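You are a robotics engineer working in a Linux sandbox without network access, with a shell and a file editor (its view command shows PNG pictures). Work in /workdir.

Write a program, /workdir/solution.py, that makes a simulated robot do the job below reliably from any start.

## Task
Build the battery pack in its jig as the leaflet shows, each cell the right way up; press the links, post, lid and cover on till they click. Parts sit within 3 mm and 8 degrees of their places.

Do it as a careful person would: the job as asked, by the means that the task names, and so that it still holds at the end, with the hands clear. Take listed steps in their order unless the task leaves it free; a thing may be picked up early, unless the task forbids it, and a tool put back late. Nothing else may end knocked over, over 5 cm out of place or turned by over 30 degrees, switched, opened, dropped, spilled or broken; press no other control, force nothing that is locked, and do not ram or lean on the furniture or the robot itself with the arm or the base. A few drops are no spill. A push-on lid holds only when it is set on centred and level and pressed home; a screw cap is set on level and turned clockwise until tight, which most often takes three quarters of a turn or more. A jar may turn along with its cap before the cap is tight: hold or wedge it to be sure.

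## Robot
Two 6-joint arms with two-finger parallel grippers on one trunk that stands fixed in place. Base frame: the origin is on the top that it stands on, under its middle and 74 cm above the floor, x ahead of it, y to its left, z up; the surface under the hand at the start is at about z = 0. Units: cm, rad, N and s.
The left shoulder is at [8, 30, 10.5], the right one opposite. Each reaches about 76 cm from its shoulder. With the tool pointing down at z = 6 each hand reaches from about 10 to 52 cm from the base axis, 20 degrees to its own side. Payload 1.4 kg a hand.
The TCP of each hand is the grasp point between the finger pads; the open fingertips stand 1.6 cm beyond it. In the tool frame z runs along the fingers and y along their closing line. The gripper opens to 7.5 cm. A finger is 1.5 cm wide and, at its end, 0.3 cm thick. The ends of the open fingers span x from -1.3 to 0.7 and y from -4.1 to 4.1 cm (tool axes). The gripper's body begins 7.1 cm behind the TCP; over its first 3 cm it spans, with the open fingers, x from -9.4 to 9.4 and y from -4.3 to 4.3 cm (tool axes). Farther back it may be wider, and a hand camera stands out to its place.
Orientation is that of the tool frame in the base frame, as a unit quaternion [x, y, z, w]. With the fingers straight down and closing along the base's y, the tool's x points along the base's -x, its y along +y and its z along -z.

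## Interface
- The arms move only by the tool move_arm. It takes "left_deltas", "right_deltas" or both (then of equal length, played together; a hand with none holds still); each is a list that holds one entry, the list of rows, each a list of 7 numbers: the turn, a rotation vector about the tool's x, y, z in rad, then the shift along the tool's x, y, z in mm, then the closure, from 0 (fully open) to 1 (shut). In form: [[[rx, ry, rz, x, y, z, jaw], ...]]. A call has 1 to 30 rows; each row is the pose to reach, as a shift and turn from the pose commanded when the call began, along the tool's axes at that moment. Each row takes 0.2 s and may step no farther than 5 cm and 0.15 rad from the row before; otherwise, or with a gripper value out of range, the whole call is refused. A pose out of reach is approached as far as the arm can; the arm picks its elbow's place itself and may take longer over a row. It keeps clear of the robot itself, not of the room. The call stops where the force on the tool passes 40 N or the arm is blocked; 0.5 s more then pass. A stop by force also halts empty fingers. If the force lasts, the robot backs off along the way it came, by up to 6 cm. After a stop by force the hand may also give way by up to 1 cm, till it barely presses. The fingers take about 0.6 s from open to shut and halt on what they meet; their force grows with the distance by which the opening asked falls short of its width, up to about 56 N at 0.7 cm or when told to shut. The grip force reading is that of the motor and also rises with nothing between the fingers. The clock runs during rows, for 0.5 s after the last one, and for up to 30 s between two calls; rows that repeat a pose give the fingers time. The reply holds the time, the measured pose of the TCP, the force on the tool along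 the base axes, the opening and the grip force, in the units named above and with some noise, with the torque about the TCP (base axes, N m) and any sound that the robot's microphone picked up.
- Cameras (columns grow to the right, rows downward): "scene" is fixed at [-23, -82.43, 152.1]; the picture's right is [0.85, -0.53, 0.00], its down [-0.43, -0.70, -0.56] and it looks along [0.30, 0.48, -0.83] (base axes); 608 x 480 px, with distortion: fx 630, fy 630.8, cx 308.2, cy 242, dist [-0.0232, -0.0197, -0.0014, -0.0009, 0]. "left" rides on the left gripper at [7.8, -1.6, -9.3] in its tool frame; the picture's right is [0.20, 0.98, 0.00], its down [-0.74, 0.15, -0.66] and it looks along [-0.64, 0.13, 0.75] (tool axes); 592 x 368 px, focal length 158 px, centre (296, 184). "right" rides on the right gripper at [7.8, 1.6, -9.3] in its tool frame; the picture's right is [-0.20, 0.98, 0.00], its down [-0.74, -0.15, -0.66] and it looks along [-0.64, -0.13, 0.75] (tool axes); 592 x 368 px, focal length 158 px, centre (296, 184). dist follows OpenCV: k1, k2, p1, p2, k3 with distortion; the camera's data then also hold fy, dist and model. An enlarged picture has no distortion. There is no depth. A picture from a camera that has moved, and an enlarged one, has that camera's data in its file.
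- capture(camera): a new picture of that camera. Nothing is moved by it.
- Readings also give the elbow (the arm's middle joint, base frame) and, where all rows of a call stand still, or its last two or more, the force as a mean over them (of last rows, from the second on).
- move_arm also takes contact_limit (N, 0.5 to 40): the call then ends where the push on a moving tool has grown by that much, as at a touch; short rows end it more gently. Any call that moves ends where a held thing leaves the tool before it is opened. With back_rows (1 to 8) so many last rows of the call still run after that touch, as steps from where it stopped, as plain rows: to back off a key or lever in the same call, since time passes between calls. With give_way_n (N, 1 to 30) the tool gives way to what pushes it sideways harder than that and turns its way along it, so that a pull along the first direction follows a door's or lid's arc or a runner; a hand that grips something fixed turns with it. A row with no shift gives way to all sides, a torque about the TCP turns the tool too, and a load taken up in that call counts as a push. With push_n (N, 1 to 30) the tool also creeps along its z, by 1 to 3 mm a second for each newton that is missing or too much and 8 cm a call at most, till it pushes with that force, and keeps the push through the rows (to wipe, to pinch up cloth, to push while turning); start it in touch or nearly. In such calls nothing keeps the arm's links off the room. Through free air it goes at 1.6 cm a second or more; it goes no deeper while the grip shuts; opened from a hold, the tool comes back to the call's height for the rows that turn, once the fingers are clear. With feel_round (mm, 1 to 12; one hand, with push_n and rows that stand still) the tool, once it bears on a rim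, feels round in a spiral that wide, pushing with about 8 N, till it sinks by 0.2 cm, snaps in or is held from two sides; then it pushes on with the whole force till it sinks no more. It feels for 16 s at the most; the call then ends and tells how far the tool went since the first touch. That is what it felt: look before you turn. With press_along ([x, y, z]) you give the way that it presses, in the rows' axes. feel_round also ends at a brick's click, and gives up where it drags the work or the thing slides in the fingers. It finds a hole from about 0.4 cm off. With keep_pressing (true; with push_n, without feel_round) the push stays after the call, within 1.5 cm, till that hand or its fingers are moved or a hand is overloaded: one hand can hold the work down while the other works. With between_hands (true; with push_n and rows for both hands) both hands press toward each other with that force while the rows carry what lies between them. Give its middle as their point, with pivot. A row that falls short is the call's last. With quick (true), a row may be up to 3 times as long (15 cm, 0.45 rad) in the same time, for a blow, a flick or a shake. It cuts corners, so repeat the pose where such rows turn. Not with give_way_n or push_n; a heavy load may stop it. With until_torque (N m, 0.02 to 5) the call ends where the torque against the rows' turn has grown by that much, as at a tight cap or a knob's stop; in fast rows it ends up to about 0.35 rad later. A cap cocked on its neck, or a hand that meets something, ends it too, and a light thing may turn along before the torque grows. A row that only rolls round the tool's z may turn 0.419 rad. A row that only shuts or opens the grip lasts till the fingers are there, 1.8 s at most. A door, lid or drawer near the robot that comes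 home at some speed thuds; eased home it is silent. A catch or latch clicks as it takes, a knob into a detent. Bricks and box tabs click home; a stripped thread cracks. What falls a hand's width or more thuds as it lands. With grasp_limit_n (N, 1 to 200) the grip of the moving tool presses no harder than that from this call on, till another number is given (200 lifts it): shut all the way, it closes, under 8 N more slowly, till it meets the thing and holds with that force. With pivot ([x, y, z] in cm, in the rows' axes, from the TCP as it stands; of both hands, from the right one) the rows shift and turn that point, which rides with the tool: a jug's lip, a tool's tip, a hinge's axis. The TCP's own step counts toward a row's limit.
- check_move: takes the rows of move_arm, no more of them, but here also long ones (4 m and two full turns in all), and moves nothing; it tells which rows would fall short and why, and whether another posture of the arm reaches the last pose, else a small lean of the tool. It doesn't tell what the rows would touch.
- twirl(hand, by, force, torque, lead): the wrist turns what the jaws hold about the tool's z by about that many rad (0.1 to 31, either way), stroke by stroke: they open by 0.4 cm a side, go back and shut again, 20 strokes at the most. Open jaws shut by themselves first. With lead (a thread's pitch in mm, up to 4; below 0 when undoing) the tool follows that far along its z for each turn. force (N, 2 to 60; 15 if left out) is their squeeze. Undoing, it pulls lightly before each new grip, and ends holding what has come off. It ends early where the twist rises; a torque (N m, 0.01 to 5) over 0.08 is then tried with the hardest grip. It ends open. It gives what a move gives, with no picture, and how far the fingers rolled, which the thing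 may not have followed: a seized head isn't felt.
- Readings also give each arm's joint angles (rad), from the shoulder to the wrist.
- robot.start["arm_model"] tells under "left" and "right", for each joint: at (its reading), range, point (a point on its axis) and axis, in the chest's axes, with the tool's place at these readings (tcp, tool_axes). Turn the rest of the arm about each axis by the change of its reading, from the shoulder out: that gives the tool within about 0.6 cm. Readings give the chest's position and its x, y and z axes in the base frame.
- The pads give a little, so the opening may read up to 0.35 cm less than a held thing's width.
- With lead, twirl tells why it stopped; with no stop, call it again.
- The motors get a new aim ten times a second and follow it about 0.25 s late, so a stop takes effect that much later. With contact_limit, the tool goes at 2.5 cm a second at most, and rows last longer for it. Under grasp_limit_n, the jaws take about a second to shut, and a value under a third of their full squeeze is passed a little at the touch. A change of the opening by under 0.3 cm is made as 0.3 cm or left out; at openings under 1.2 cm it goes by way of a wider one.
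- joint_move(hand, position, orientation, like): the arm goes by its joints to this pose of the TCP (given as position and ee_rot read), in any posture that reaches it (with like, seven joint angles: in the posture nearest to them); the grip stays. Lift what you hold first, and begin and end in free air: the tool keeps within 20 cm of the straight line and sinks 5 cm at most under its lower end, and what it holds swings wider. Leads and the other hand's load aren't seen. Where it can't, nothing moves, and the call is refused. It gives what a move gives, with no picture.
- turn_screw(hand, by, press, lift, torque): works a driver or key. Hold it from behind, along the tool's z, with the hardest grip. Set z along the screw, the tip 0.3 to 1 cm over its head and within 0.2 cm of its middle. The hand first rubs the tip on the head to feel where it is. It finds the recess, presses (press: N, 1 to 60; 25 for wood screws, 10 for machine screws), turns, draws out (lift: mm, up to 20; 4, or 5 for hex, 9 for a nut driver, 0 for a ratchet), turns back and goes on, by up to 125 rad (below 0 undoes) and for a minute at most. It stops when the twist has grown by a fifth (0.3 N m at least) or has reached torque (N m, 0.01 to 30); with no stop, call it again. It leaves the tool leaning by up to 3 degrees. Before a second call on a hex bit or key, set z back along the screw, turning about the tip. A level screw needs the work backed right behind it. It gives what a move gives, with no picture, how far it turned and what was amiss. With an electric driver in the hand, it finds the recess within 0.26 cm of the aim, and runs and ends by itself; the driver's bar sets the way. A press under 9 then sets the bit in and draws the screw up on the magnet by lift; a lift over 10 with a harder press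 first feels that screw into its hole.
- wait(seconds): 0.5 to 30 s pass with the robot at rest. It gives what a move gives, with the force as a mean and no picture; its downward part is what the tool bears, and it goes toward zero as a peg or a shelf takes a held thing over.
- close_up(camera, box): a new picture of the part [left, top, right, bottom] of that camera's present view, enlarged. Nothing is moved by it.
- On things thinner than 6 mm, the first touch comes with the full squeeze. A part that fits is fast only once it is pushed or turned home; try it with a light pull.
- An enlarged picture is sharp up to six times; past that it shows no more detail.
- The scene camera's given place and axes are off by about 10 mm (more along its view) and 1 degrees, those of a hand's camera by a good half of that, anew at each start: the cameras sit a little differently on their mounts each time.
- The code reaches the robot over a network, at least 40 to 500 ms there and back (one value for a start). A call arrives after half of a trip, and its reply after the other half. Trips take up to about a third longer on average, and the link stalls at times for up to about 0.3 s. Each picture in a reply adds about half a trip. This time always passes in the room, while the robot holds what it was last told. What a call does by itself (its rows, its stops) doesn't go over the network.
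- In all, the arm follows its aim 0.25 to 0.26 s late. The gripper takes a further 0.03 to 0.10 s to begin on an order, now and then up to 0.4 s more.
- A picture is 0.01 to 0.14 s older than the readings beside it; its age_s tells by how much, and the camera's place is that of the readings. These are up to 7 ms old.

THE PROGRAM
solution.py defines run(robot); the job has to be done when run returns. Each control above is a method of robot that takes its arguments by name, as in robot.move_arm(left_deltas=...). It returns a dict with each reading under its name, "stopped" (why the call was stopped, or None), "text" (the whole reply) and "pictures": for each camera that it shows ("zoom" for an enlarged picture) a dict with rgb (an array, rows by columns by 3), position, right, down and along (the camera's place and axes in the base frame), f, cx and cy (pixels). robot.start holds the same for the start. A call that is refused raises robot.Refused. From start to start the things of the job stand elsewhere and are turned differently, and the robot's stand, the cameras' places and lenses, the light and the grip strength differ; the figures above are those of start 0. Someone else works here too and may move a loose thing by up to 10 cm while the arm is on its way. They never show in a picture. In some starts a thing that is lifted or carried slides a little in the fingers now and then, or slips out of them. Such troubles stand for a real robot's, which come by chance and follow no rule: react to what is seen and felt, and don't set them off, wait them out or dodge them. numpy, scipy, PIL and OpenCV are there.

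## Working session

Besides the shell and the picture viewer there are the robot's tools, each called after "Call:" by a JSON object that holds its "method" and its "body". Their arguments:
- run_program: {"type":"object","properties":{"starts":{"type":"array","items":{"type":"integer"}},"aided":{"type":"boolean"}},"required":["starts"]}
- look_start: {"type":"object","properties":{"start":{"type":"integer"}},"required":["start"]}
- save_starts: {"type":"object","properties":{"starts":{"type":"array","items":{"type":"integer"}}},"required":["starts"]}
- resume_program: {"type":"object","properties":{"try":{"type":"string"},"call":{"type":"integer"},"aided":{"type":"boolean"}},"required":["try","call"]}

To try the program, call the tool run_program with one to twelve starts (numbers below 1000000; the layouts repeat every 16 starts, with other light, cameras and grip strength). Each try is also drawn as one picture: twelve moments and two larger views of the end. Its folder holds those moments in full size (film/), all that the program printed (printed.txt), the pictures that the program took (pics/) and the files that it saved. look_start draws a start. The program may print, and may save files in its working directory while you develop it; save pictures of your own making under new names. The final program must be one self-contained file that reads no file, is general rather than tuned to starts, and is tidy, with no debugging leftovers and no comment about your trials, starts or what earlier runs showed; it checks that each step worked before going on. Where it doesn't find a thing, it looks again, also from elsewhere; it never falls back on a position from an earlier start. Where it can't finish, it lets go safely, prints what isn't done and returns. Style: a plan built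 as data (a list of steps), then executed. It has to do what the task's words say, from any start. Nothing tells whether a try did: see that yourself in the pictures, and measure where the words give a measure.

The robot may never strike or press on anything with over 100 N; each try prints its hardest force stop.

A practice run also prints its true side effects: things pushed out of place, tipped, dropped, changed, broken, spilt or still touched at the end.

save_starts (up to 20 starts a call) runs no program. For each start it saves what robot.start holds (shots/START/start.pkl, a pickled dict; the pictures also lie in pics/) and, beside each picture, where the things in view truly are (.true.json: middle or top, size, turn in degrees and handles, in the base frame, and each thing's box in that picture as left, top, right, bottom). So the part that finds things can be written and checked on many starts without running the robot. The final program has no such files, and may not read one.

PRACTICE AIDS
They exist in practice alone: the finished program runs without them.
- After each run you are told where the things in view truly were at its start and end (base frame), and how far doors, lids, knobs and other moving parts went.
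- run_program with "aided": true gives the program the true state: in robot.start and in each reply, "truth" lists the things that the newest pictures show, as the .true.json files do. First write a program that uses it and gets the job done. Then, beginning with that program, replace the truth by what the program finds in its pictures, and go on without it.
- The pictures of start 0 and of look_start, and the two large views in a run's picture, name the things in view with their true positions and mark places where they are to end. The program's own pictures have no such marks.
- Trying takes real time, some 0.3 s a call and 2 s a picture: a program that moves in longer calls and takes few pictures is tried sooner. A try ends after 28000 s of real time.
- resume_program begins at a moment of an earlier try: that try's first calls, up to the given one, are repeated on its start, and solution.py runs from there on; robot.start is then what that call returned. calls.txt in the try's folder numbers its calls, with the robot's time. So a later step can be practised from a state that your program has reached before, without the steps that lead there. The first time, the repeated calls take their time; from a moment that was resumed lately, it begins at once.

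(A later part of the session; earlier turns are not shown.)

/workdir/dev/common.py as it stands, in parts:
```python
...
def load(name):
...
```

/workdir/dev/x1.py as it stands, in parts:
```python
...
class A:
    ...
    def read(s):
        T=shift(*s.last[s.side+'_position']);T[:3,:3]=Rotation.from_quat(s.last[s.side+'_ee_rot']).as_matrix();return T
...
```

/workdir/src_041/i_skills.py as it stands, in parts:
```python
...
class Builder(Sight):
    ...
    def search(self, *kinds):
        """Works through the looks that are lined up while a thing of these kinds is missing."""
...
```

Call:
{"method": "run_program", "body": {"starts": [1644,1645,1646,1647,1648,1649,1650,1651,1652,1653,1654,1655]}}

```text
start 1644: the program ran to its end; ended at 940 s after 665 calls; force stops 0; side effects: none; picture: runs/042_start1644/film.png
truly, at the start (base frame, cm): pack base middle [47.8, -24.6, 2.7], turned 105.0 degrees; green cell middle [14.4, -8.0, 2.2], turned -161.0 degrees; green cell middle [31.4, -8.4, 2.5], turned -81.0 degrees; green cell middle [30.8, -4.3, 2.5], turned -81.0 degrees; green cell middle [32.1, -12.6, 2.5], turned -81.0 degrees; green cell middle [24.2, -22.5, 2.2], turned -17.0 degrees; green cell middle [35.5, 0.7, 2.5], turned -81.0 degrees; green cell middle [48.0, -5.7, 2.2], turned -124.0 degrees; green cell middle [36.1, -3.4, 2.5], turned -81.0 degrees; green cell middle [48.1, -13.0, 2.2], turned -16.0 degrees; green cell middle [38.1, -15.9, 2.5], turned -81.0 degrees; heat sensor middle [50.2, -45.9, 2.4], turned -81.0 degrees; cell link middle [19.6, -44.0, 0.5], turned -138.0 degrees; cell link middle [45.5, -49.6, 0.5], turned -11.0 degrees; cell link middle [59.2, -56.7, 0.5], turned 131.0 degrees; cell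 link middle [35.3, -49.2, 0.5], turned -11.0 degrees
truly, at the end (base frame, cm): pack base middle [33.1, -33.1, 3.1], turned -81.0 degrees; terminal post middle [32.3, -28.2, 7.3], turned -81.0 degrees; pack lid middle [33.1, -33.5, 4.6], turned -81.0 degrees; contact cover middle [32.3, -28.2, 8.8], turned -80.0 degrees; hammer cage middle [20.1, 35.9, 2.2], turned -81.0 degrees; cam spring middle [29.2, 32.7, 0.9], turned -81.0 degrees; vane rotor middle [37.4, 35.1, 4.4], turned -81.0 degrees; motor sleeve middle [21.6, 26.5, 4.1], turned -81.0 degrees; drive anvil middle [38.3, 29.1, 4.3], turned 9.0 degrees; bronze end plate middle [23.4, 59.7, 0.6], turned -81.0 degrees; hammer pin middle [39.2, 23.7, 1.7], turned -81.0 degrees; hammer pin middle [39.8, 20.0, 1.7], turned -81.0 degrees; alloy end plate middle [22.4, 69.1, 0.6], turned -81.0 degrees; leaflet middle [57.2, 53.4, 13.3], turned -81.0 degrees; leaflet middle [67.1, -30.5, 13.3], turned -81.0 degrees
terminal post: the post does not go home

start 1645: the program ran to its end; ended at 734 s after 437 calls; force stops 0; side effects: none; picture: runs/042_start1645/film.png
truly, at the start (base frame, cm): pack base middle [44.0, -22.7, 2.7], turned 2.0 degrees; green cell middle [17.7, 4.5, 2.2], turned 34.0 degrees; green cell middle [31.4, -8.4, 2.5], turned -81.0 degrees; green cell middle [30.8, -4.3, 2.5], turned -81.0 degrees; green cell middle [32.1, -12.6, 2.5], turned -81.0 degrees; green cell middle [32.7, -16.7, 2.5], turned -81.0 degrees; green cell middle [35.5, 0.7, 2.5], turned -81.0 degrees; green cell middle [44.0, -11.1, 2.2], turned 102.0 degrees; green cell middle [36.1, -3.4, 2.5], turned -81.0 degrees; green cell middle [37.4, -11.7, 2.5], turned -81.0 degrees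; green cell middle [38.1, -15.9, 2.5], turned -81.0 degrees; heat sensor middle [50.2, -45.9, 2.4], turned -81.0 degrees; cell link middle [40.5, -56.8, 0.5], turned 20.0 degrees; cell link middle [32.1, -58.2, 0.5], turned 46.0 degrees; cell link middle [48.8, -61.9, 0.5], turned -57.0 degrees; cell link middle [42.3, -66.6, 0.5], turned 95.0 degrees
truly, at the end (base frame, cm): pack base middle [33.0, -33.1, 3.1], turned -81.0 degrees; green cell middle [4.1, 17.1, 1.1], turned 173.0 degrees; green cell middle [32.7, -39.0, 2.9], turned 159.0 degrees; green cell middle [34.9, -35.9, 2.9], turned 177.0 degrees; green cell middle [34.4, -33.2, 2.9], turned 176.0 degrees; green cell middle [31.8, -33.7, 2.9], turned -106.0 degrees; green cell middle [32.2, -36.3, 2.9], turned -157.0 degrees; green cell middle [33.9, -30.6, 2.9], turned 43.0 degrees; green cell middle [31.4, -31.0, 2.9], turned 80.0 degrees; green cell middle [30.9, -28.3, 2.9], turned -98.0 degrees; green cell middle [33.5, -27.9, 2.9], turned -52.0 degrees; heat sensor middle [33.3, -34.7, 3.7], turned 67.0 degrees; cell link middle [40.5, -56.8, 0.5], turned 20.0 degrees; cell link middle [32.1, -58.2, 0.5], turned 46.0 degrees; cell link middle [48.8, -61.9, 0.5], turned -57.0 degrees; cell link middle [42.3, -66.6, 0.5], turned 95.0 degrees
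plus-up cell 3: stopped in row 5 (right hand): the held thing left the tool; the commanded pose is now the measured one
Stopped: no way was found to get the cell to its place. Not done: minus-up cell 5, link 1, link 2, link 3, link 4, terminal post, lid, contact cover.

start 1646: the program ran to its end; ended at 970 s after 660 calls; force stops 0; side effects: none; picture: runs/042_start1646/film.png
truly, at the start (base frame, cm): pack base middle [41.3, 5.1, 2.7], turned -95.0 degrees; green cell middle [15.1, 21.6, 2.2], turned -57.0 degrees; green cell middle [25.8, 25.7, 2.5], turned -81.0 degrees; green cell middle [27.1, 17.4, 2.5], turned -81.0 degrees; green cell middle [27.7, 13.3, 2.5], turned -81.0 degrees; green cell middle [30.5, 30.7, 2.5], turned -81.0 degrees; green cell middle [31.8, 22.4, 2.5], turned -81.0 degrees; green cell middle [31.1, 26.6, 2.5], turned -81.0 degrees; green cell middle [40.9, 24.2, 2.2], turned -9.0 degrees; green cell middle [33.1, 14.1, 2.5], turned -81.0 degrees; heat sensor middle [45.2, -15.9, 2.4], turned -81.0 degrees; cell link middle [38.0, -8.5, 0.5], turned 135.0 degrees; cell link middle [26.7, -23.5, 0.5], turned 86.0 degrees; cell link middle [39.1, -16.2, 0.5], turned 17.0 degrees; terminal post middle [12.7, -14.2, 1.0], turned -94.0 degrees; pack lid middle [38.6, -31.3, 1.8], turned 157.0 degrees
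truly, at the end (base frame, cm): pack base middle [28.0, -3.0, 3.1], turned -81.0 degrees; green cell middle [29.8, -5.9, 2.9], turned -25.0 degrees; green cell middle [29.4, -3.2, 2.9], turned -161.0 degrees; green cell middle [25.9, 1.7, 2.9], turned -121.0 degrees; green cell middle [30.3, -8.5, 2.9], turned -157.0 degrees; green cell middle [26.4, -0.9, 2.9], turned 140.0 degrees; green cell middle [29.0, -0.6, 2.9], turned 164.0 degrees; green cell middle [28.5, 2.1, 2.9], turned -109.0 degrees; cell link middle [26.6, -2.3, 5.5], turned 99.0 degrees; terminal post middle [27.3, 1.9, 7.3], turned -81.0 degrees; pack lid middle [28.1, -3.4, 4.6], turned -81.0 degrees; contact cover middle [27.3, 1.9, 8.8], turned -81.0 degrees; hammer case middle [21.0, 47.6, 4.1], turned -81.0 degrees; hammer pin middle [34.8, 50.0, 1.7], turned -81.0 degrees; motor sleeve middle [16.6, 56.5, 4.1], turned -81.0 degrees; hammer pin middle [34.2, 53.7, 1.7], turned -81.0 degrees
plus-up cell 4: stopped in row 5 (left hand): the held thing left the tool; the commanded pose is now the measured one
minus-up cell 4: stopped in row 5 (left hand): the held thing left the tool; the commanded pose is now the measured one

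start 1647: the program ran to its end; ended at 1351 s after 684 calls; force stops 0; side effects: none; picture: runs/042_start1647/film.png
truly, at the start (base frame, cm): pack base middle [38.7, 3.4, 2.7], turned -55.0 degrees; green cell middle [25.1, 29.9, 2.5], turned -81.0 degrees; green cell middle [26.4, 21.6, 2.5], turned -81.0 degrees; green cell middle [25.8, 25.7, 2.5], turned -81.0 degrees; green cell middle [27.1, 17.4, 2.5], turned -81.0 degrees; green cell middle [21.0, 4.8, 2.2], turned 64.0 degrees; green cell middle [30.5, 30.7, 2.5], turned -81.0 degrees; green cell middle [42.7, 23.8, 2.2], turned -112.0 degrees; green cell middle [31.1, 26.6, 2.5], turned -81.0 degrees; green cell middle [38.6, 18.2, 2.2], turned 156.0 degrees; green cell middle [33.1, 14.1, 2.5], turned -81.0 degrees; heat sensor middle [45.2, -15.9, 2.4], turned -81.0 degrees; cell link middle [17.7, -14.7, 0.5], turned 86.0 degrees; cell link middle [29.7, -40.6, 0.5], turned 41.0 degrees; cell link middle [37.3, -37.1, 0.5], turned 25.0 degrees; cell link middle [19.3, -8.2, 0.5], turned 172.0 degrees
truly, at the end (base frame, cm): pack base middle [28.1, -3.0, 3.1], turned -81.0 degrees; green cell middle [29.0, -0.5, 2.9], turned 132.0 degrees; green cell middle [29.4, -3.2, 2.9], turned 118.0 degrees; green cell middle [30.2, -8.5, 2.9], turned 173.0 degrees; green cell middle [27.2, -6.3, 2.9], turned 121.0 degrees; green cell middle [26.0, 1.8, 2.9], turned 40.0 degrees; green cell middle [26.4, -0.9, 2.9], turned 89.0 degrees; green cell middle [29.8, -5.8, 2.9], turned 153.0 degrees; green cell middle [27.6, -8.9, 2.9], turned -49.0 degrees; green cell middle [26.8, -3.6, 2.9], turned 37.0 degrees; green cell middle [28.6, 2.2, 2.9], turned -149.0 degrees;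 cell link middle [29.2, -1.9, 5.5], turned 99.0 degrees; cell link middle [27.5, -7.6, 5.5], turned 99.0 degrees; cell link middle [30.0, -7.2, 5.5], turned 99.0 degrees; cell link middle [26.6, -2.3, 5.5], turned -81.0 degrees; terminal post middle [27.3, 1.9, 7.3], turned -80.0 degrees
plus-up cell 3: stopped in row 5 (left hand): the held thing left the tool; the commanded pose is now the measured one
plus-up cell 5: stopped in row 6 (right hand): the held thing left the tool; the commanded pose is now the measured one
lid: stopped in row 5 (right hand): the held thing left the tool; the commanded pose is now the measured one
Stopped: no way was found to get the lid to its place. Not done: lid, contact cover.

start 1648: the program ran to its end; ended at 1137 s after 668 calls; force stops 0; side effects: none; picture: runs/042_start1648/film.png
truly, at the start (base frame, cm): pack base middle [14.8, 12.1, 2.7], turned 91.0 degrees; green cell middle [14.8, 28.5, 2.2], turned -84.0 degrees; green cell middle [26.4, 26.6, 2.5], turned -81.0 degrees; green cell middle [19.0, 31.4, 2.2], turned 161.0 degrees; green cell middle [27.1, 22.4, 2.5], turned -81.0 degrees; green cell middle [38.9, 6.1, 2.2], turned 60.0 degrees; green cell middle [30.5, 35.7, 2.5], turned -81.0 degrees; green cell middle [31.8, 27.4, 2.5], turned -81.0 degrees; green cell middle [31.1, 31.6, 2.5], turned -81.0 degrees; green cell middle [32.4, 23.3, 2.5], turned -81.0 degrees; green cell middle [33.1, 19.1, 2.5], turned -81.0 degrees; heat sensor middle [45.2, -10.9, 2.4], turned -81.0 degrees; cell link middle [24.5, -25.7, 0.5], turned 130.0 degrees; cell link middle [13.3, -9.1, 0.5], turned -148.0 degrees; cell link middle [15.1, -1.8, 0.5], turned 29.0 degrees; cell link middle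 [47.0, -29.9, 0.5], turned -103.0 degrees
truly, at the end (base frame, cm): pack base middle [28.1, 2.0, 3.1], turned -81.0 degrees; green cell middle [27.6, -3.9, 2.9], turned -43.0 degrees; green cell middle [27.3, -1.3, 2.9], turned 100.0 degrees; green cell middle [30.2, -3.6, 2.9], turned 141.0 degrees; cell link middle [30.0, -2.2, 5.5], turned -81.0 degrees; cell link middle [27.5, -2.6, 5.5], turned 99.0 degrees; terminal post middle [27.3, 6.9, 7.3], turned -80.0 degrees; pack lid middle [28.1, 1.6, 4.6], turned -81.0 degrees; contact cover middle [27.3, 6.9, 8.8], turned -81.0 degrees; hammer case middle [21.0, 52.6, 4.1], turned -81.0 degrees; hammer pin middle [34.8, 55.0, 1.7], turned -81.0 degrees; motor sleeve middle [16.6, 61.5, 4.1], turned -81.0 degrees; hammer pin middle [34.2, 58.7, 1.7], turned -81.0 degrees; drive anvil middle [33.3, 64.1, 4.3], turned 9.0 degrees; cam spring middle [24.2, 67.7, 0.9], turned -81.0 degrees; hammer cage middle [15.1, 70.9, 2.2], turned -81.0 degrees
link 4: stopped in row 5 (left hand): the held thing left the tool; the commanded pose is now the measured one

start 1649: the program ran to its end; ended at 1354 s after 736 calls; force stops 0; side effects: none; picture: runs/042_start1649/film.png
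truly, at the start (base frame, cm): pack base middle [38.0, 5.0, 2.7], turned -95.0 degrees; green cell middle [26.4, 26.6, 2.5], turned -81.0 degrees; green cell middle [14.3, 26.4, 2.2], turned 175.0 degrees; green cell middle [27.1, 22.4, 2.5], turned -81.0 degrees; green cell middle [27.7, 18.3, 2.5], turned -81.0 degrees; green cell middle [30.5, 35.7, 2.5], turned -81.0 degrees; green cell middle [31.8, 27.4, 2.5], turned -81.0 degrees; green cell middle [31.2, 31.6, 2.5], turned -84.0 degrees; green cell middle [32.4, 23.3, 2.5], turned -81.0 degrees; green cell middle [33.1, 19.1, 2.5], turned -81.0 degrees; heat sensor middle [45.2, -10.9, 2.4], turned -81.0 degrees; cell link middle [16.5, -5.1, 0.5], turned 133.0 degrees; cell link middle [20.1, -18.3, 0.5], turned 36.0 degrees; cell link middle [23.8, -25.2, 0.5], turned 114.0 degrees; cell link middle [45.6, 0.7, 0.5], turned -116.0 degrees; terminal post middle [7.0, -15.8, 1.0], turned 11.0 degrees
truly, at the end (base frame, cm): pack base middle [28.0, 2.0, 3.1], turned -81.0 degrees; green cell middle [29.8, -0.9, 2.9], turned -176.0 degrees; green cell middle [27.7, -3.9, 2.9], turned 145.0 degrees; green cell middle [28.5, 7.2, 2.9], turned -151.0 degrees; green cell middle [26.0, 6.7, 2.9], turned -119.0 degrees; green cell middle [27.3, -1.3, 2.9], turned 103.0 degrees; green cell middle [26.8, 1.4, 2.9], turned -143.0 degrees; green cell middle [28.9, 4.4, 2.9], turned 119.0 degrees; green cell middle [26.4, 4.1, 2.9], turned -175.0 degrees; cell link middle [26.6, 2.7, 5.5], turned 99.0 degrees; cell link middle [30.0, -2.2, 5.5], turned 99.0 degrees; cell link middle [29.2, 3.1, 5.5], turned -81.0 degrees; cell link middle [27.4, -2.6, 5.5], turned -81.0 degrees; terminal post middle [27.3,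 6.9, 7.3], turned -80.0 degrees; pack lid middle [28.1, 1.6, 4.6], turned -81.0 degrees; contact cover middle [27.3, 6.9, 8.8], turned 99.0 degrees
plus-up cell 5: the fingers missed the cell
terminal post: the arm fell short
terminal post: the arm fell short

start 1650: the program ran to its end; ended at 1119 s after 656 calls; force stops 0; side effects: none; picture: runs/042_start1650/film.png
truly, at the start (base frame, cm): pack base middle [40.1, -3.2, 2.7], turned -109.0 degrees; green cell middle [16.1, 23.6, 2.2], turned -152.0 degrees; green cell middle [26.4, 16.6, 2.5], turned -81.0 degrees; green cell middle [25.8, 20.7, 2.5], turned -81.0 degrees; green cell middle [27.1, 12.4, 2.5], turned -81.0 degrees; green cell middle [27.7, 8.3, 2.5], turned -81.0 degrees; green cell middle [30.5, 25.7, 2.5], turned -81.0 degrees; green cell middle [40.2, 21.9, 2.2], turned -95.0 degrees; green cell middle [31.1, 21.6, 2.5], turned -81.0 degrees; green cell middle [37.9, 16.3, 2.2], turned 62.0 degrees; green cell middle [33.1, 9.1, 2.5], turned -81.0 degrees; heat sensor middle [45.2, -20.9, 2.4], turned -81.0 degrees; cell link middle [39.5, -29.9, 0.5], turned -97.0 degrees; cell link middle [47.7, -40.1, 0.5], turned 142.0 degrees; cell link middle [29.1, -33.0, 0.5], turned 7.0 degrees; terminal post middle [21.8, -23.4, 1.0], turned -90.0 degrees
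truly, at the end (base frame, cm): pack base middle [28.0, -8.1, 3.1], turned -81.0 degrees; terminal post middle [27.3, -3.1, 7.3], turned -81.0 degrees; pack lid middle [28.1, -8.4, 4.6], turned -81.0 degrees; contact cover middle [27.3, -3.1, 8.8], turned -81.0 degrees; hammer case middle [21.0, 42.6, 4.1], turned -81.0 degrees

start 1651: the program ran to its end; ended at 1032 s after 676 calls; force stops 0; side effects: none; picture: runs/042_start1651/film.png
truly, at the start (base frame, cm): pack base middle [38.9, 12.5, 2.7], turned -7.0 degrees; green cell middle [30.3, 41.6, 2.2], turned 3.0 degrees; green cell middle [26.4, 26.6, 2.5], turned -81.0 degrees; green cell middle [14.1, 24.3, 2.2], turned 128.0 degrees; green cell middle [27.1, 22.4, 2.5], turned -81.0 degrees; green cell middle [27.7, 18.3, 2.5], turned -81.0 degrees; green cell middle [30.5, 35.7, 2.5], turned -81.0 degrees; green cell middle [31.8, 27.4, 2.5], turned -81.0 degrees; green cell middle [31.1, 31.6, 2.5], turned -81.0 degrees; green cell middle [43.4, 24.0, 2.2], turned -164.0 degrees; green cell middle [33.1, 19.1, 2.5], turned -81.0 degrees; heat sensor middle [45.2, -10.9, 2.4], turned -81.0 degrees; cell link middle [33.1, -18.4, 0.5], turned -21.0 degrees; cell link middle [15.4, -20.6, 0.5], turned -172.0 degrees; cell link middle [22.1, -11.9, 0.5], turned 173.0 degrees; cell link middle [54.2, -26.6, 0.5], turned 98.0 degrees
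truly, at the end (base frame, cm): pack base middle [28.0, 1.9, 3.1], turned -81.0 degrees; terminal post middle [27.3, 6.9, 7.3], turned -80.0 degrees; pack lid middle [28.1, 1.6, 4.6], turned -81.0 degrees; contact cover middle [27.3, 6.9, 8.8], turned -81.0 degrees; hammer case middle [21.0, 52.6, 4.1], turned -81.0 degrees; hammer pin middle [34.8, 55.0, 1.7], turned -81.0 degrees; motor sleeve middle [16.6, 61.5, 4.1], turned -81.0 degrees; drive anvil middle [33.3, 64.1, 4.3], turned 9.0 degrees; cam spring middle [24.2, 67.7, 0.9], turned -81.0 degrees; vane rotor middle [32.4, 70.1, 4.4], turned -81.0 degrees

start 1652: the program ran to its end; ended at 1009 s after 660 calls; force stops 0; side effects: none; picture: runs/042_start1652/film.png
truly, at the start (base frame, cm): pack base middle [42.7, -3.8, 2.7], turned -99.0 degrees; green cell middle [11.1, 12.7, 2.2], turned 26.0 degrees; green cell middle [26.4, 16.6, 2.5], turned -81.0 degrees; green cell middle [10.1, 19.3, 2.2], turned 153.0 degrees; green cell middle [27.1, 12.4, 2.5], turned -81.0 degrees; green cell middle [27.7, 8.3, 2.5], turned -81.0 degrees; green cell middle [30.5, 25.7, 2.5], turned -81.0 degrees; green cell middle [31.8, 17.4, 2.5], turned -81.0 degrees; green cell middle [31.1, 21.6, 2.5], turned -81.0 degrees; green cell middle [32.4, 13.3, 2.5], turned -81.0 degrees; green cell middle [33.1, 9.1, 2.5], turned -81.0 degrees; heat sensor middle [45.2, -20.9, 2.4], turned -81.0 degrees; cell link middle [10.0, -11.7, 0.5], turned 116.0 degrees; cell link middle [32.8, -42.9, 0.5], turned -78.0 degrees; cell link middle [38.3, -28.4, 0.5], turned 70.0 degrees; cell link middle [16.2, -22.1, 0.5], turned -153.0 degrees
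truly, at the end (base frame, cm): pack base middle [28.0, -8.1, 3.1], turned -81.0 degrees; terminal post middle [27.3, -3.1, 7.3], turned -82.0 degrees; pack lid middle [28.1, -8.4, 4.6], turned -81.0 degrees; contact cover middle [27.3, -3.1, 8.8], turned 98.0 degrees; hammer case middle [21.0, 42.6, 4.1], turned -81.0 degrees; motor sleeve middle [16.6, 51.5, 4.1], turned -81.0 degrees; hammer pin middle [34.8, 45.0, 1.7], turned -81.0 degrees; hammer pin middle [34.2, 48.7, 1.7], turned -81.0 degrees
plus-up cell 5: the arm fell short
plus-up cell 5: the arm fell short

start 1653: the program ran to its end; ended at 1956 s after 1282 calls; force stops 6, the hardest at 50 N; side effects: none; picture: runs/042_start1653/film.png
truly, at the start (base frame, cm): pack base middle [17.6, 1.8, 2.7], turned -100.0 degrees; green cell middle [17.6, 25.7, 2.2], turned -93.0 degrees; green cell middle [26.4, 16.6, 2.5], turned -81.0 degrees; green cell middle [25.8, 20.7, 2.5], turned -81.0 degrees; green cell middle [27.1, 12.4, 2.5], turned -81.0 degrees; green cell middle [38.4, -3.9, 2.2], turned 126.0 degrees; green cell middle [30.5, 25.7, 2.5], turned -81.0 degrees; green cell middle [52.1, 13.8, 2.2], turned 10.0 degrees; green cell middle [31.1, 21.6, 2.5], turned -81.0 degrees; green cell middle [44.8, 11.0, 2.2], turned -146.0 degrees; green cell middle [33.1, 9.1, 2.5], turned -81.0 degrees; heat sensor middle [45.2, -20.9, 2.4], turned -81.0 degrees; cell link middle [31.1, -24.3, 0.5], turned 78.0 degrees; cell link middle [21.9, -11.3, 0.5], turned 158.0 degrees; cell link middle [14.9, -21.9, 0.5], turned 69.0 degrees; cell link middle [38.8, -14.6, 0.5], turned -32.0 degrees
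truly, at the end (base frame, cm): pack base middle [30.7, -27.2, 2.7], turned -95.0 degrees; terminal post middle [31.1, -22.2, 6.9], turned -95.0 degrees; pack lid middle [30.7, -27.6, 4.2], turned -95.0 degrees; contact cover middle [14.5, -0.4, 1.1], turned 178.0 degrees; hammer case middle [21.0, 42.6, 4.1], turned -81.0 degrees
contact cover: the fingers missed the cover
contact cover: stopped in row 2 (right hand): the force on the tool passed its limit at 45 N (the readings are from after the stop); the commanded pose is now the measured one
contact cover: stopped in row 2 (right hand): the force on the tool passed its limit at 43 N (the readings are from after the stop); the commanded pose is now the measured one
contact cover: stopped in row 7 (right hand): the force on the tool passed its limit at 44 N (the readings are from after the stop); the commanded pose is now the measured one
contact cover: stopped in row 7 (right hand): the force on the tool passed its limit at 48 N (the readings are from after the stop); the commanded pose is now the measured one
contact cover: stopped in row 6 (right hand): the force on the tool passed its limit at 50 N (the readings are from after the stop); the commanded pose is now the measured one
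contact cover: stopped in row 9 (right hand): the force on the tool passed its limit at 44 N (the readings are from after the stop); the commanded pose is now the measured one
contact cover: the cover does not go home
contact cover: the cover does not go home
contact cover: the cover does not go home
contact cover: the cover does not go home
contact cover: the cover does not go home
contact cover: the cover does not go home
contact cover: the cover does not go home
contact cover: the cover does not go home
contact cover: the cover does not go home
contact cover: the cover does not go home
contact cover: the cover does not go home
contact cover: the cover does not go home
contact cover: the cover does not go home
contact cover: the cover does not go home
contact cover: the cover does not go home
Stopped: too many tries. Not done: contact cover.

start 1654: the program ran to its end; ended at 1792 s after 902 calls; force stops 1, the hardest at 40 N; side effects: none; picture: runs/042_start1654/film.png
truly, at the start (base frame, cm): pack base middle [37.8, 4.7, 2.7], turned -74.0 degrees; green cell middle [26.4, 26.6, 2.5], turned -81.0 degrees; green cell middle [22.3, 17.9, 2.2], turned -56.0 degrees; green cell middle [27.1, 22.4, 2.5], turned -81.0 degrees; green cell middle [27.7, 18.3, 2.5], turned -81.0 degrees; green cell middle [30.5, 35.7, 2.5], turned -81.0 degrees; green cell middle [31.8, 27.4, 2.5], turned -81.0 degrees; green cell middle [31.1, 31.6, 2.5], turned -81.0 degrees; green cell middle [32.4, 23.3, 2.5], turned -81.0 degrees; green cell middle [33.1, 19.1, 2.5], turned -81.0 degrees; heat sensor middle [45.2, -10.9, 2.4], turned -81.0 degrees; cell link middle [9.8, -15.3, 0.5], turned -139.0 degrees; cell link middle [32.7, -40.2, 0.5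], turned -126.0 degrees; cell link middle [22.0, -12.5, 0.5], turned 117.0 degrees; cell link middle [18.6, -1.7, 0.5], turned 132.0 degrees; terminal post middle [35.4, -24.5, 1.0], turned -31.0 degrees
truly, at the end (base frame, cm): pack base middle [28.1, 2.0, 3.1], turned -81.0 degrees; green cell middle [26.4, 4.1, 2.9], turned 111.0 degrees; green cell middle [29.8, -0.9, 2.9], turned -175.0 degrees; green cell middle [27.3, -1.3, 2.9], turned 102.0 degrees; green cell middle [26.9, 1.4, 2.9], turned -150.0 degrees; green cell middle [28.6, 7.1, 2.9], turned -152.0 degrees; green cell middle [26.0, 6.7, 2.9], turned -91.0 degrees; green cell middle [29.0, 4.5, 2.9], turned -134.0 degrees; green cell middle [29.4, 1.8, 2.9], turned 110.0 degrees; heat sensor middle [28.3, 0.3, 3.7], turned -47.0 degrees; cell link middle [26.6, 2.7, 5.5], turned -82.0 degrees; cell link middle [27.5, -2.6, 5.5], turned 99.0 degrees; cell link middle [29.2, 3.1, 5.5], turned 99.0 degrees; terminal post middle [27.3, 6.9, 7.3], turned -80.0 degrees; pack lid middle [28.1, 1.6, 4.6], turned -81.0 degrees; contact cover middle [27.3, 6.9, 8.8], turned -81.0 degrees
plus-up cell 5: stopped in row 5 (left hand): the held thing left the tool; the commanded pose is now the measured one
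minus-up cell 5: the fingers met something on their way to the cell
minus-up cell 5: the fingers met something on their way to the cell
minus-up cell 5: the fingers met something on their way to the cell
minus-up cell 5: the fingers met something on their way to the cell
minus-up cell 5: the fingers met something on their way to the cell
minus-up cell 5: the fingers met something on their way to the cell
minus-up cell 5: the fingers met something on their way to the cell
minus-up cell 5: the fingers met something on their way to the cell
minus-up cell 5: the fingers met something on their way to the cell
minus-up cell 5: the fingers met something on their way to the cell
minus-up cell 5: the fingers met something on their way to the cell
minus-up cell 5: the fingers met something on their way to the cell
minus-up cell 5: the fingers met something on their way to the cell
minus-up cell 5: stopped in row 2 (left hand): the force on the tool passed its limit at 40 N (the readings are from after the stop); the commanded pose is now the measured one
minus-up cell 5: the fingers met something on their way to the cell
link 2: the fingers missed the link

start 1655: the program ran to its end; ended at 1201 s after 711 calls; force stops 0; side effects: none; picture: runs/042_start1655/film.png
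truly, at the start (base frame, cm): pack base middle [41.9, 8.7, 2.7], turned -55.0 degrees; green cell middle [13.4, 30.1, 2.2], turned 162.0 degrees; green cell middle [26.4, 26.6, 2.5], turned -81.0 degrees; green cell middle [6.7, 17.6, 2.2], turned 137.0 degrees; green cell middle [27.1, 22.4, 2.5], turned -81.0 degrees; green cell middle [26.0, 10.9, 2.6], turned 150.0 degrees; green cell middle [30.5, 35.7, 2.5], turned -81.0 degrees; green cell middle [31.8, 27.4, 2.5], turned -81.0 degrees; green cell middle [31.1, 31.6, 2.5], turned -81.0 degrees; green cell middle [40.8, 22.1, 2.2], turned 37.0 degrees; green cell middle [33.1, 19.1, 2.5], turned -81.0 degrees; heat sensor middle [45.2, -10.9, 2.4], turned -81.0 degrees; cell link middle [33.3, -24.6, 0.5], turned 18.0 degrees; cell link middle [12.3, -13.8, 0.5], turned 178.0 degrees; cell link middle [29.8, -13.0, 0.5], turned -68.0 degrees; terminal post middle [21.3, -32.2, 1.0], turned 121.0 degrees
truly, at the end (base frame, cm): pack base middle [28.0, 2.0, 3.1], turned -81.0 degrees; green cell middle [27.6, -4.0, 2.9], turned 137.0 degrees; cell link middle [27.4, -2.6, 5.5], turned 98.0 degrees; terminal post middle [27.3, 6.9, 7.3], turned -80.0 degrees; pack lid middle [28.1, 1.6, 4.6], turned -81.0 degrees; contact cover middle [27.3, 6.9, 8.8], turned -81.0 degrees; hammer case middle [21.0, 52.6, 4.1], turned -81.0 degrees; drive anvil middle [33.3, 64.1, 4.3], turned 9.0 degrees; vane rotor middle [32.4, 70.1, 4.4], turned -81.0 degrees; new rotor middle [37.0, -77.0, 6.3], turned -81.0 degrees
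plus-up cell 5: the cell does not go home
```

View /workdir/runs/042_start1653/film.png

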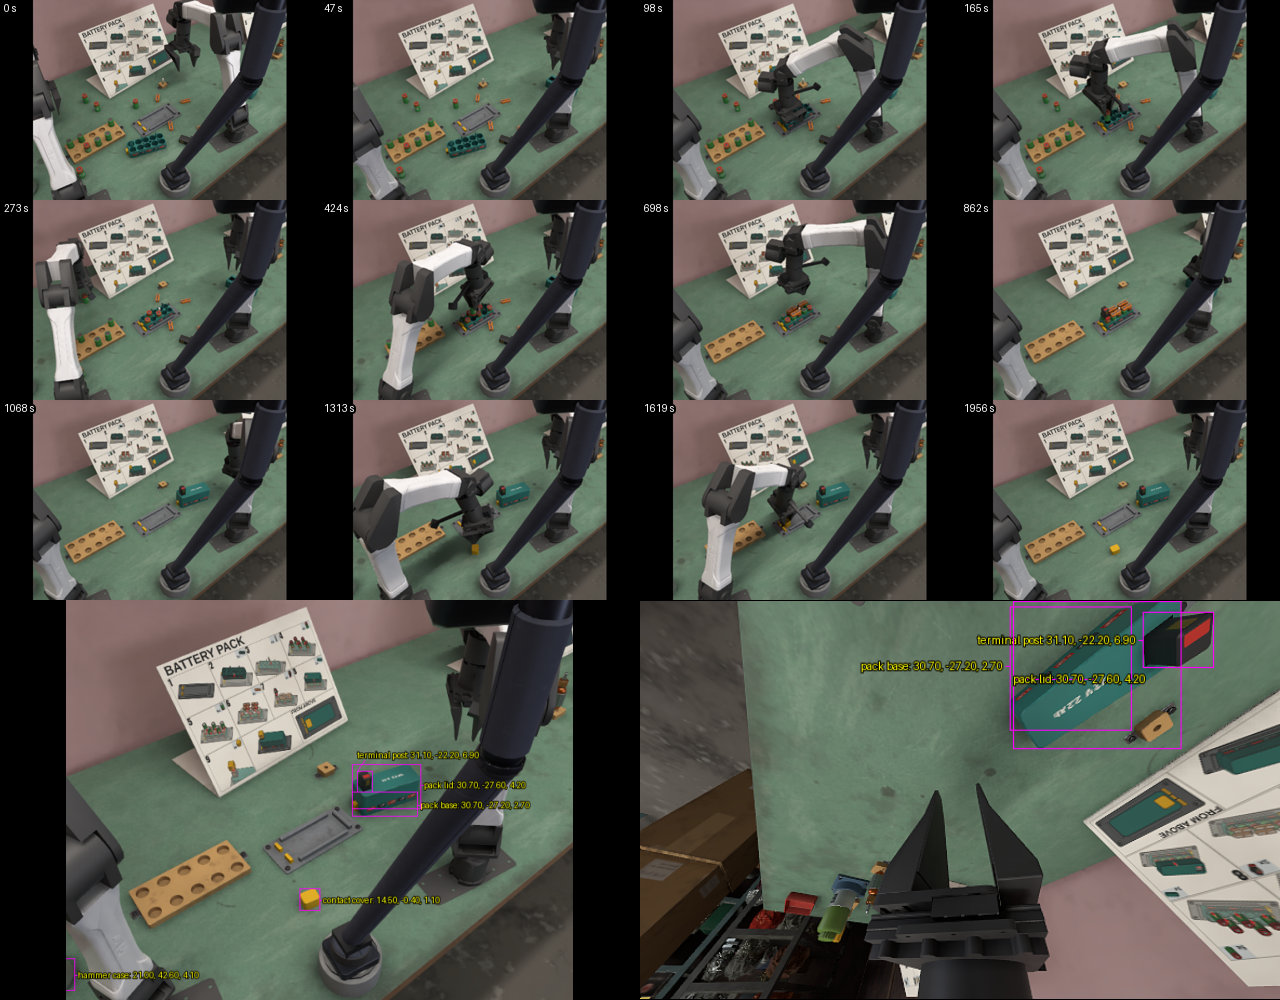

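```bash
cd /workdir; cat dev/mont.py; ls runs/042_start1653/pics | grep png | wc -l; python3 - <<'E'
import glob,json,os,numpy as np
for run in ('042_start1653',):
    fs=sorted(glob.glob('runs/%s/pics/*.json'%run),key=lambda f:int(os.path.basename(f).split('_')[0]))
    calls=[l.split() for l in open('runs/%s/calls.txt'%run) if 'capture' in l or 'close_up' in l]
    for f,c in list(zip(fs[3:],calls))[150:230]:
        d=json.load(open(f));print(os.path.basename(f),c[0],c[1],np.round(d['position'],0),end=' | ')
E
```

```text
"""mont.py cols scale run:n run:n ... -> tmp/a.png"""
import sys,cv2,numpy as np,glob
c,s=int(sys.argv[1]),float(sys.argv[2]);ims=[];run=None
for a in sys.argv[3:]:
    if ':' in a: run,a=a.split(':')
    f=a if '/' in a else glob.glob('/workdir/runs/%s*%s/dbg/%04d.jpg'%(*run.split('/'),int(a)))[0]
    ims.append(cv2.resize(cv2.imread(f),(int(592*s),int(368*s)),interpolation=cv2.INTER_AREA))
while len(ims)%c: ims.append(ims[0]*0)
cv2.imwrite('/workdir/tmp/a.png',np.vstack([np.hstack(ims[i:i+c]) for i in range(0,len(ims),c)]))
294
536_zoom.json 487 725.7 [ 18. -11.   9.] | 538_zoom.json 489 729.2 [25. -1. 13.] | 539_zoom.json 490 729.6 [25. -1. 13.] | 554_zoom.json 504 745.2 [25. -1. 17.] | 555_zoom.json 505 746.0 [25. -1. 17.] | 561_right.json 511 767.3 [  7. -16.  19.] | 562_zoom.json 512 768.2 [  7. -16.  19.] | 568_zoom.json 517 775.5 [  7. -15.  15.] | 570_zoom.json 519 790.4 [35.  7. 15.] | 578_right.json 527 801.6 [38.  1. 21.] | 579_zoom.json 528 802.4 [38.  1. 21.] | 585_zoom.json 534 810.9 [38.  1. 17.] | 589_zoom.json 537 822.9 [ 28. -16.   9.] | 590_zoom.json 538 823.8 [ 28. -16.   9.] | 591_zoom.json 539 824.3 [ 28. -16.   9.] | 592_zoom.json 540 825.3 [ 28. -16.   8.] | 593_zoom.json 541 826.1 [ 28. -16.   8.] | 594_zoom.json 542 827.1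 [ 28. -16.   8.] | 607_zoom.json 555 842.0 [ 28. -16.  12.] | 608_zoom.json 556 842.7 [ 28. -16.  12.] | 609_zoom.json 557 843.3 [ 28. -16.  12.] | 610_zoom.json 558 844.6 [ 28. -16.  12.] | 611_zoom.json 559 845.5 [ 28. -16.  12.] | 612_zoom.json 560 846.3 [ 29. -16.  12.] | 616_right.json 564 855.7 [ 16. -52.  18.] | 617_zoom.json 565 856.8 [ 16. -52.  18.] | 624_zoom.json 571 866.2 [ 16. -52.  14.] | 626_zoom.json 573 873.7 [ 29. -18.  21.] | 627_zoom.json 574 874.4 [ 29. -18.  21.] | 644_zoom.json 591 895.5 [ 28. -18.  20.] | 645_zoom.json 592 896.0 [ 28. -18.  20.] | 646_zoom.json 593 897.3 [ 28. -18.  20.] | 649_right.json 596 905.1 [  8. -39.  17.] | 650_zoom.json 597 906.3 [  8. -39.  17.] | 662_right.json 608 925.0 [ 17. -29.  17.] | 663_zoom.json 609 925.6 [ 17. -29.  17.] | 664_zoom.json 610 927.0 [ 17. -29.  17.] | 668_right.json 614 936.7 [ 20. -32.  21.] | 669_zoom.json 615 937.8 [ 20. -32.  21.] | 678_zoom.json 624 949.0 [ 18. -30.  17.] | 680_zoom.json 626 956.4 [29. -3. 24.] | 681_zoom.json 627 957.0 [29. -3. 24.] | 700_zoom.json 645 977.0 [29. -3. 24.] | 701_zoom.json 646 977.5 [29. -3. 24.] | 723_zoom.json 667 1008.1 [ 32. -43.  21.] | 730_zoom.json 674 1022.9 [ 26. -24.  21.] | 738_zoom.json 682 1036.1 [ 31. -30.  20.] | 745_zoom.json 689 1049.3 [ 33. -24.  21.] | 754_zoom.json 697 1072.5 [ 18. -57.  17.] | 763_right.json 706 1089.0 [ 11. -52.  17.] | 764_zoom.json 707 1089.6 [ 11. -52.  17.] | 769_zoom.json 712 1096.9 [ 12. -52.  13.] | 772_zoom.json 715 1107.0 [18. -3. 21.] | 773_zoom.json 716 1107.8 [18. -3. 21.] | 774_zoom.json 717 1108.6 [18. -3. 21.] | 775_zoom.json 718 1109.4 [18. -3. 21.] | 800_zoom.json 742 1138.9 [18. -3. 21.] | 801_zoom.json 743 1139.7 [18. -3. 21.] | 802_zoom.json 744 1140.6 [18. -3. 21.] | 803_zoom.json 745 1141.2 [18. -3.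 21.] | 829_zoom.json 771 1182.2 [ 19. -15.  13.] | 839_right.json 780 1197.9 [  7. -10.  17.] | 840_zoom.json 781 1199.3 [  7. -10.  17.] | 845_zoom.json 786 1206.8 [  7. -10.  13.] | 847_zoom.json 788 1213.5 [ 28. -12.  21.] | 848_zoom.json 789 1214.3 [ 28. -12.  21.] | 849_zoom.json 790 1214.7 [ 28. -12.  21.] | 850_zoom.json 791 1215.8 [ 28. -12.  21.] | 879_zoom.json 819 1248.7 [ 28. -12.  21.] | 880_zoom.json 820 1249.5 [ 28. -12.  21.] | 881_zoom.json 821 1250.0 [ 28. -12.  21.] | 882_zoom.json 822 1251.0 [ 28. -12.  21.] | 907_zoom.json 847 1287.4 [ 9. -8. 13.] | 919_left.json 858 1313.3 [19. 10. 15.] | 920_zoom.json 859 1314.7 [19. 10. 15.] | 925_zoom.json 864 1322.7 [19.  9. 11.] | 927_zoom.json 866 1327.5 [25.  7. 19.] | 928_zoom.json 867 1328.2 [25.  7. 19.] | 929_zoom.json 868 1328.9 [25.  7. 19.] | 930_zoom.json 869 1329.5 [25.  7. 19.] | 
```

```bash
cd /workdir; P=runs/042_start1653/pics; python3 dev/mont.py 4 0.54 $P/{644_zoom,649_right,650_zoom,662_right,663_zoom,668_right,669_zoom,678_zoom,680_zoom,681_zoom,700_zoom,701_zoom,723_zoom,730_zoom,738_zoom,745_zoom,754_zoom,763_right,764_zoom,772_zoom}.png; sed -n 596,700p runs/042_start1653/calls.txt | awk '{printf "%s %s %s | ",$1,$2,substr($4,1,2)}'
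```

```text
596 905.1 ca | 597 906.3 cl | 598 908.8 mo | 599 910.6 mo | 600 911.9 mo | 601 913.2 mo | 602 914.0 mo | 603 914.9 mo | 604 915.8 mo | 605 916.8 mo | 606 924.0 mo | 607 924.8 mo | 608 925.0 ca | 609 925.6 cl | 610 927.0 cl | 611 932.3 mo | 612 935.6 mo | 613 936.5 mo | 614 936.7 ca | 615 937.8 cl | 616 940.4 mo | 617 942.5 mo | 618 943.4 mo | 619 944.2 mo | 620 945.1 mo | 621 946.1 mo | 622 947.2 mo | 623 948.9 mo | 624 949.0 cl | 625 956.2 mo | 626 956.4 cl | 627 957.0 cl | 628 958.2 mo | 629 959.7 mo | 630 961.2 mo | 631 962.3 mo | 632 963.4 mo | 633 964.5 mo | 634 965.6 mo | 635 966.7 mo | 636 967.8 mo | 637 968.9 mo | 638 969.9 mo | 639 971.0 mo | 640 972.2 mo | 641 973.1 mo | 642 974.0 mo | 643 974.9 mo | 644 976.8 mo | 645 977.0 cl | 646 977.5 cl | 647 978.9 mo | 648 979.7 mo | 649 980.6 mo | 650 981.7 mo | 651 983.2 mo | 652 984.7 mo | 653 985.7 mo | 654 986.8 mo | 655 988.0 mo | 656 989.1 mo | 657 990.2 mo | 658 991.4 mo | 659 992.4 mo | 660 993.5 mo | 661 994.6 mo | 662 995.6 mo | 663 996.5 mo | 664 997.4 mo | 665 998.3 mo | 666 1007.9 mo | 667 1008.1 cl | 668 1009.9 mo | 669 1011.9 mo | 670 1012.7 mo | 671 1013.6 mo | 672 1014.7 mo | 673 1022.7 mo | 674 1022.9 cl | 675 1024.3 mo | 676 1026.3 mo | 677 1027.2 mo | 678 1028.1 mo | 679 1029.0 mo | 680 1033.1 mo | 681 1036.0 mo | 682 1036.1 cl | 683 1038.0 mo | 684 1039.8 mo | 685 1040.7 mo | 686 1041.6 mo | 687 1042.5 mo | 688 1049.1 mo | 689 1049.3 cl | 690 1051.2 mo | 691 1053.6 mo | 692 1054.4 mo | 693 1055.3 mo | 694 1056.3 mo | 695 1067.7 mo | 696 1072.3 mo | 697 1072.5 cl | 698 1074.0 mo | 699 1075.5 mo | 700 1076.4 mo | 
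```

View /workdir/tmp/a.png

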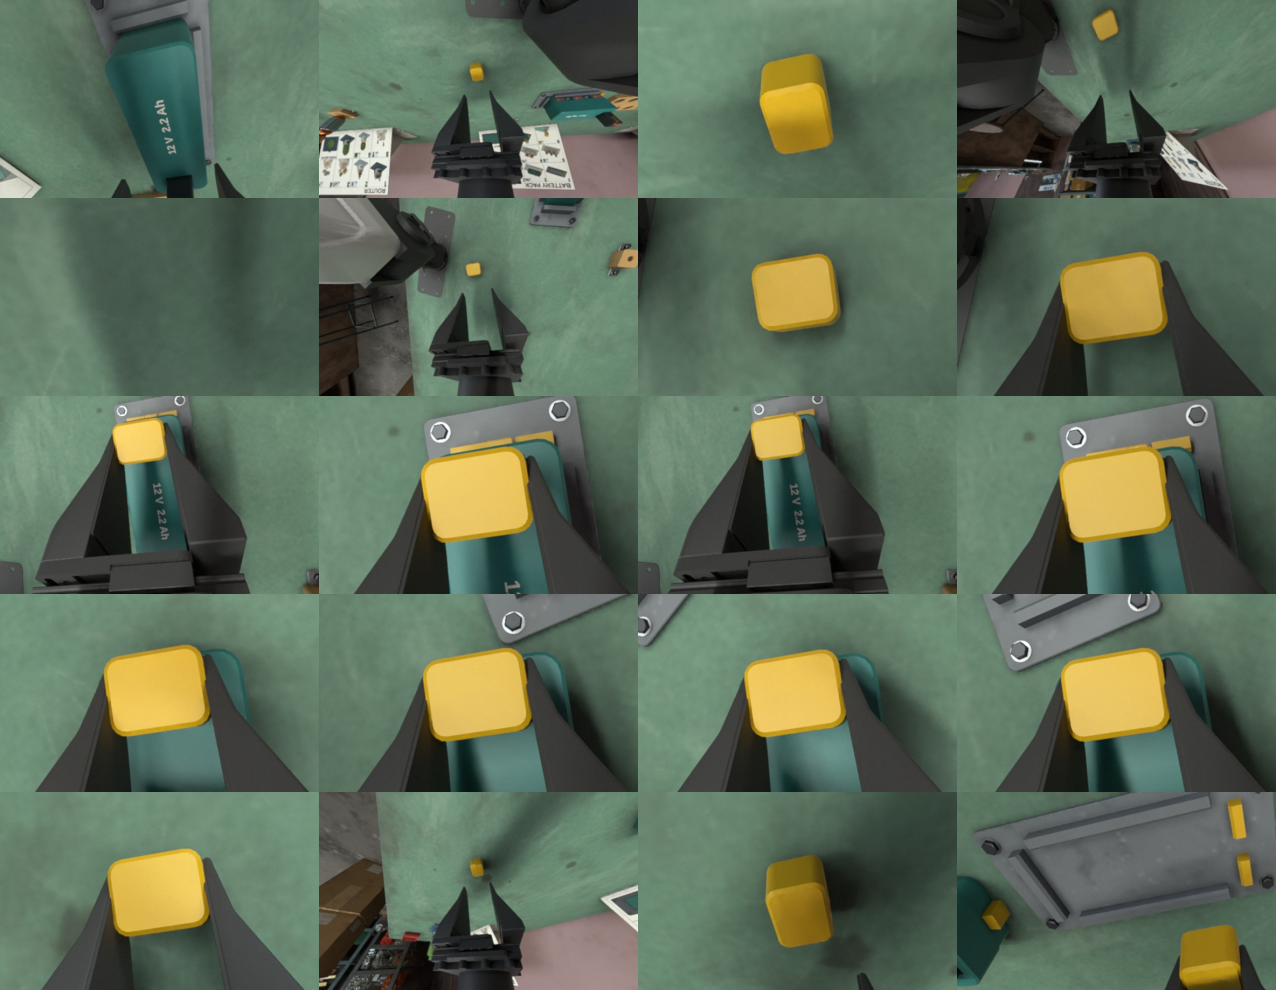

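```bash
cd /workdir; cp solution.py solution_042.py; cat > solution.py <<'E'
def run(robot):
    print("\n".join(l for l in robot.start["text"].split("\n") if not l.startswith(("left", "chest"))))
E
```

```text
(no output)
```

Call:
{"method": "resume_program", "body": {"try": "042_start1653", "call": 640}}

```text
start 1653: the program ran to its end; ended at 972 s after 0 calls; force stops 1, the hardest at 45 N; side effects: bp cover is still touched; picture: runs/043_start1653/film.png
truly, at the start (base frame, cm): pack base middle [17.6, 1.8, 2.7], turned -100.0 degrees; green cell middle [17.6, 25.7, 2.2], turned -93.0 degrees; green cell middle [26.4, 16.6, 2.5], turned -81.0 degrees; green cell middle [25.8, 20.7, 2.5], turned -81.0 degrees; green cell middle [27.1, 12.4, 2.5], turned -81.0 degrees; green cell middle [38.4, -3.9, 2.2], turned 126.0 degrees; green cell middle [30.5, 25.7, 2.5], turned -81.0 degrees; green cell middle [52.1, 13.8, 2.2], turned 10.0 degrees; green cell middle [31.1, 21.6, 2.5], turned -81.0 degrees; green cell middle [44.8, 11.0, 2.2], turned -146.0 degrees; green cell middle [33.1, 9.1, 2.5], turned -81.0 degrees; heat sensor middle [45.2, -20.9, 2.4], turned -81.0 degrees; cell link middle [31.1, -24.3, 0.5], turned 78.0 degrees; cell link middle [21.9, -11.3, 0.5], turned 158.0 degrees; cell link middle [14.9, -21.9, 0.5], turned 69.0 degrees; cell link middle [38.8, -14.6, 0.5], turned -32.0 degrees
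truly, at the end (base frame, cm): pack base middle [28.0, -8.1, 3.1], turned -81.0 degrees; green cell middle [27.2, -11.3, 2.9], turned -56.0 degrees; green cell middle [29.7, -10.9, 2.9], turned -58.0 degrees; green cell middle [30.1, -13.6, 2.9], turned -68.0 degrees; green cell middle [26.8, -8.6, 2.9], turned 119.0 degrees; green cell middle [29.3, -8.2, 2.9], turned -47.0 degrees; terminal post middle [27.2, -3.1, 7.3], turned -81.0 degrees; pack lid middle [28.0, -8.4, 4.6], turned -81.0 degrees; contact cover middle [27.2, -3.1, 9.0], turned 99.0 degrees; hammer case middle [21.0, 42.6, 4.1], turned -81.0 degrees; hammer pin middle [34.8, 45.0, 1.7], turned -81.0 degrees; hammer pin middle [34.2, 48.7, 1.7], turned -81.0 degrees; drive anvil middle [33.3, 54.1, 4.3], turned 9.0 degrees; cam spring middle [24.2, 57.7, 0.9], turned -81.0 degrees; vane rotor middle [32.4, 60.1, 4.4], turned -81.0 degrees; leaflet middle [63.9, -13.3, 13.3], turned -74.0 degrees
t: 972.2
right_position: [27.24, -3.42, 9.65]
right_ee_rot: [0.587, 0.706, 0.254, -0.304]
right_ft_force: [-0.2, -0.6, 2.2]
right_torque: [-0.1, 0.06, 0.05]
right_finger_gap: 3.04
right_grip_force: 57.0
right_joint angles: [0.454, 0.016, 0.0, 2.288, 0.559, 0.794, 1.957]
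right_elbow: [8.2, -28.9, 36.9]
right joints allow a turn about the tool's z of: [0.0, -4.189]
stops so far: 1, the hardest at 45 N
stopped in row 2 (right hand): the force on the tool passed its limit at 45 N (the readings are from after the stop); the commanded pose is now the measured one
```

```bash
cd /workdir; cp solution_042.py solution.py; grep -H "go home\|passed its limit" runs/0{3[3-9],4[01]}_*/printed.txt | cut -c1-150; cat > tmp/t6.py <<'E'
import glob,re,numpy as np
for f in sorted(glob.glob('runs/03[3-6]_*/out.txt')+glob.glob('runs/04[01]_*/out.txt')):
    L=open(f).read().split('\n');last=None
    for i,l in enumerate(L):
        if l.startswith('NEXT_MOVE') and 'final True' in l: last=l
        m=re.match(r'EASE (link|post|lid|cover) (\S+) in',l)
        if m:
            k=i+1;n=0;F=[];click=False
            while L[k].startswith('  P') or L[k].startswith('TEXT'):
                if L[k].startswith('  P'):
                    F.append([float(x) for x in re.search(r'F \[([^\]]*)\]',L[k]).group(1).split()])
                    if 'click' in L[k] or 'snap' in L[k]: click=True;break
                k+=1
            pre=any('click' in x for x in L[i-3:i])
            tilt=int(re.search(r'tilt (\d+)',last).group(1))
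            if not pre and (not click or np.linalg.norm(F[-2:],axis=1).max()>27 or (m.group(1)=='cover' and tilt>=28)): print(f[5:-8],m.group(1),m.group(2),'tilt',tilt,'click' if click else 'NO',len(F),[tuple(map(int,x)) for x in F[-4:]] if click else [tuple(map(int,x)) for x in F])
E
python3 tmp/t6.py
```

```text
runs/033_start77/printed.txt:lid: the lid does not go home
runs/040_start1607/printed.txt:plus-up cell 5: the cell does not go home
033_start67 cover 0.54 tilt 30 click 6 [(-6, 0, 9), (-7, 0, 12), (-9, 0, 16), (-12, 2, 18)]
033_start77 lid 0.27 tilt 10 NO 12 [(2, -2, 3), (1, -2, 8), (2, -4, 11), (3, -6, 14), (2, -6, 18), (2, -7, 22), (2, -7, 25), (0, -7, 28), (0, -7, 32), (0, -8, 34), (0, -1, 4), (-1, 0, -2)]
034_start83 cover 0.50 tilt 30 click 6 [(-6, -1, 11), (-8, -1, 13), (-10, 0, 17), (-12, 1, 21)]
035_start97 cover 1.32 tilt 19 NO 4 [(0, -1, -1), (2, 3, 2), (-2, -4, -3), (-3, -3, -2)]
035_start99 cover 0.19 tilt 40 click 8 [(-12, 3, 15), (-14, 5, 18), (-16, 4, 20), (-15, 6, 21)]
036_start115 cover 0.42 tilt 40 click 10 [(-14, 3, 17), (-15, 4, 19), (-16, 6, 22), (-16, 6, 23)]
041_start1619 cover 0.41 tilt 29 click 5 [(-4, -1, 8), (-6, 0, 11), (-8, 0, 14), (-10, 0, 17)]
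```

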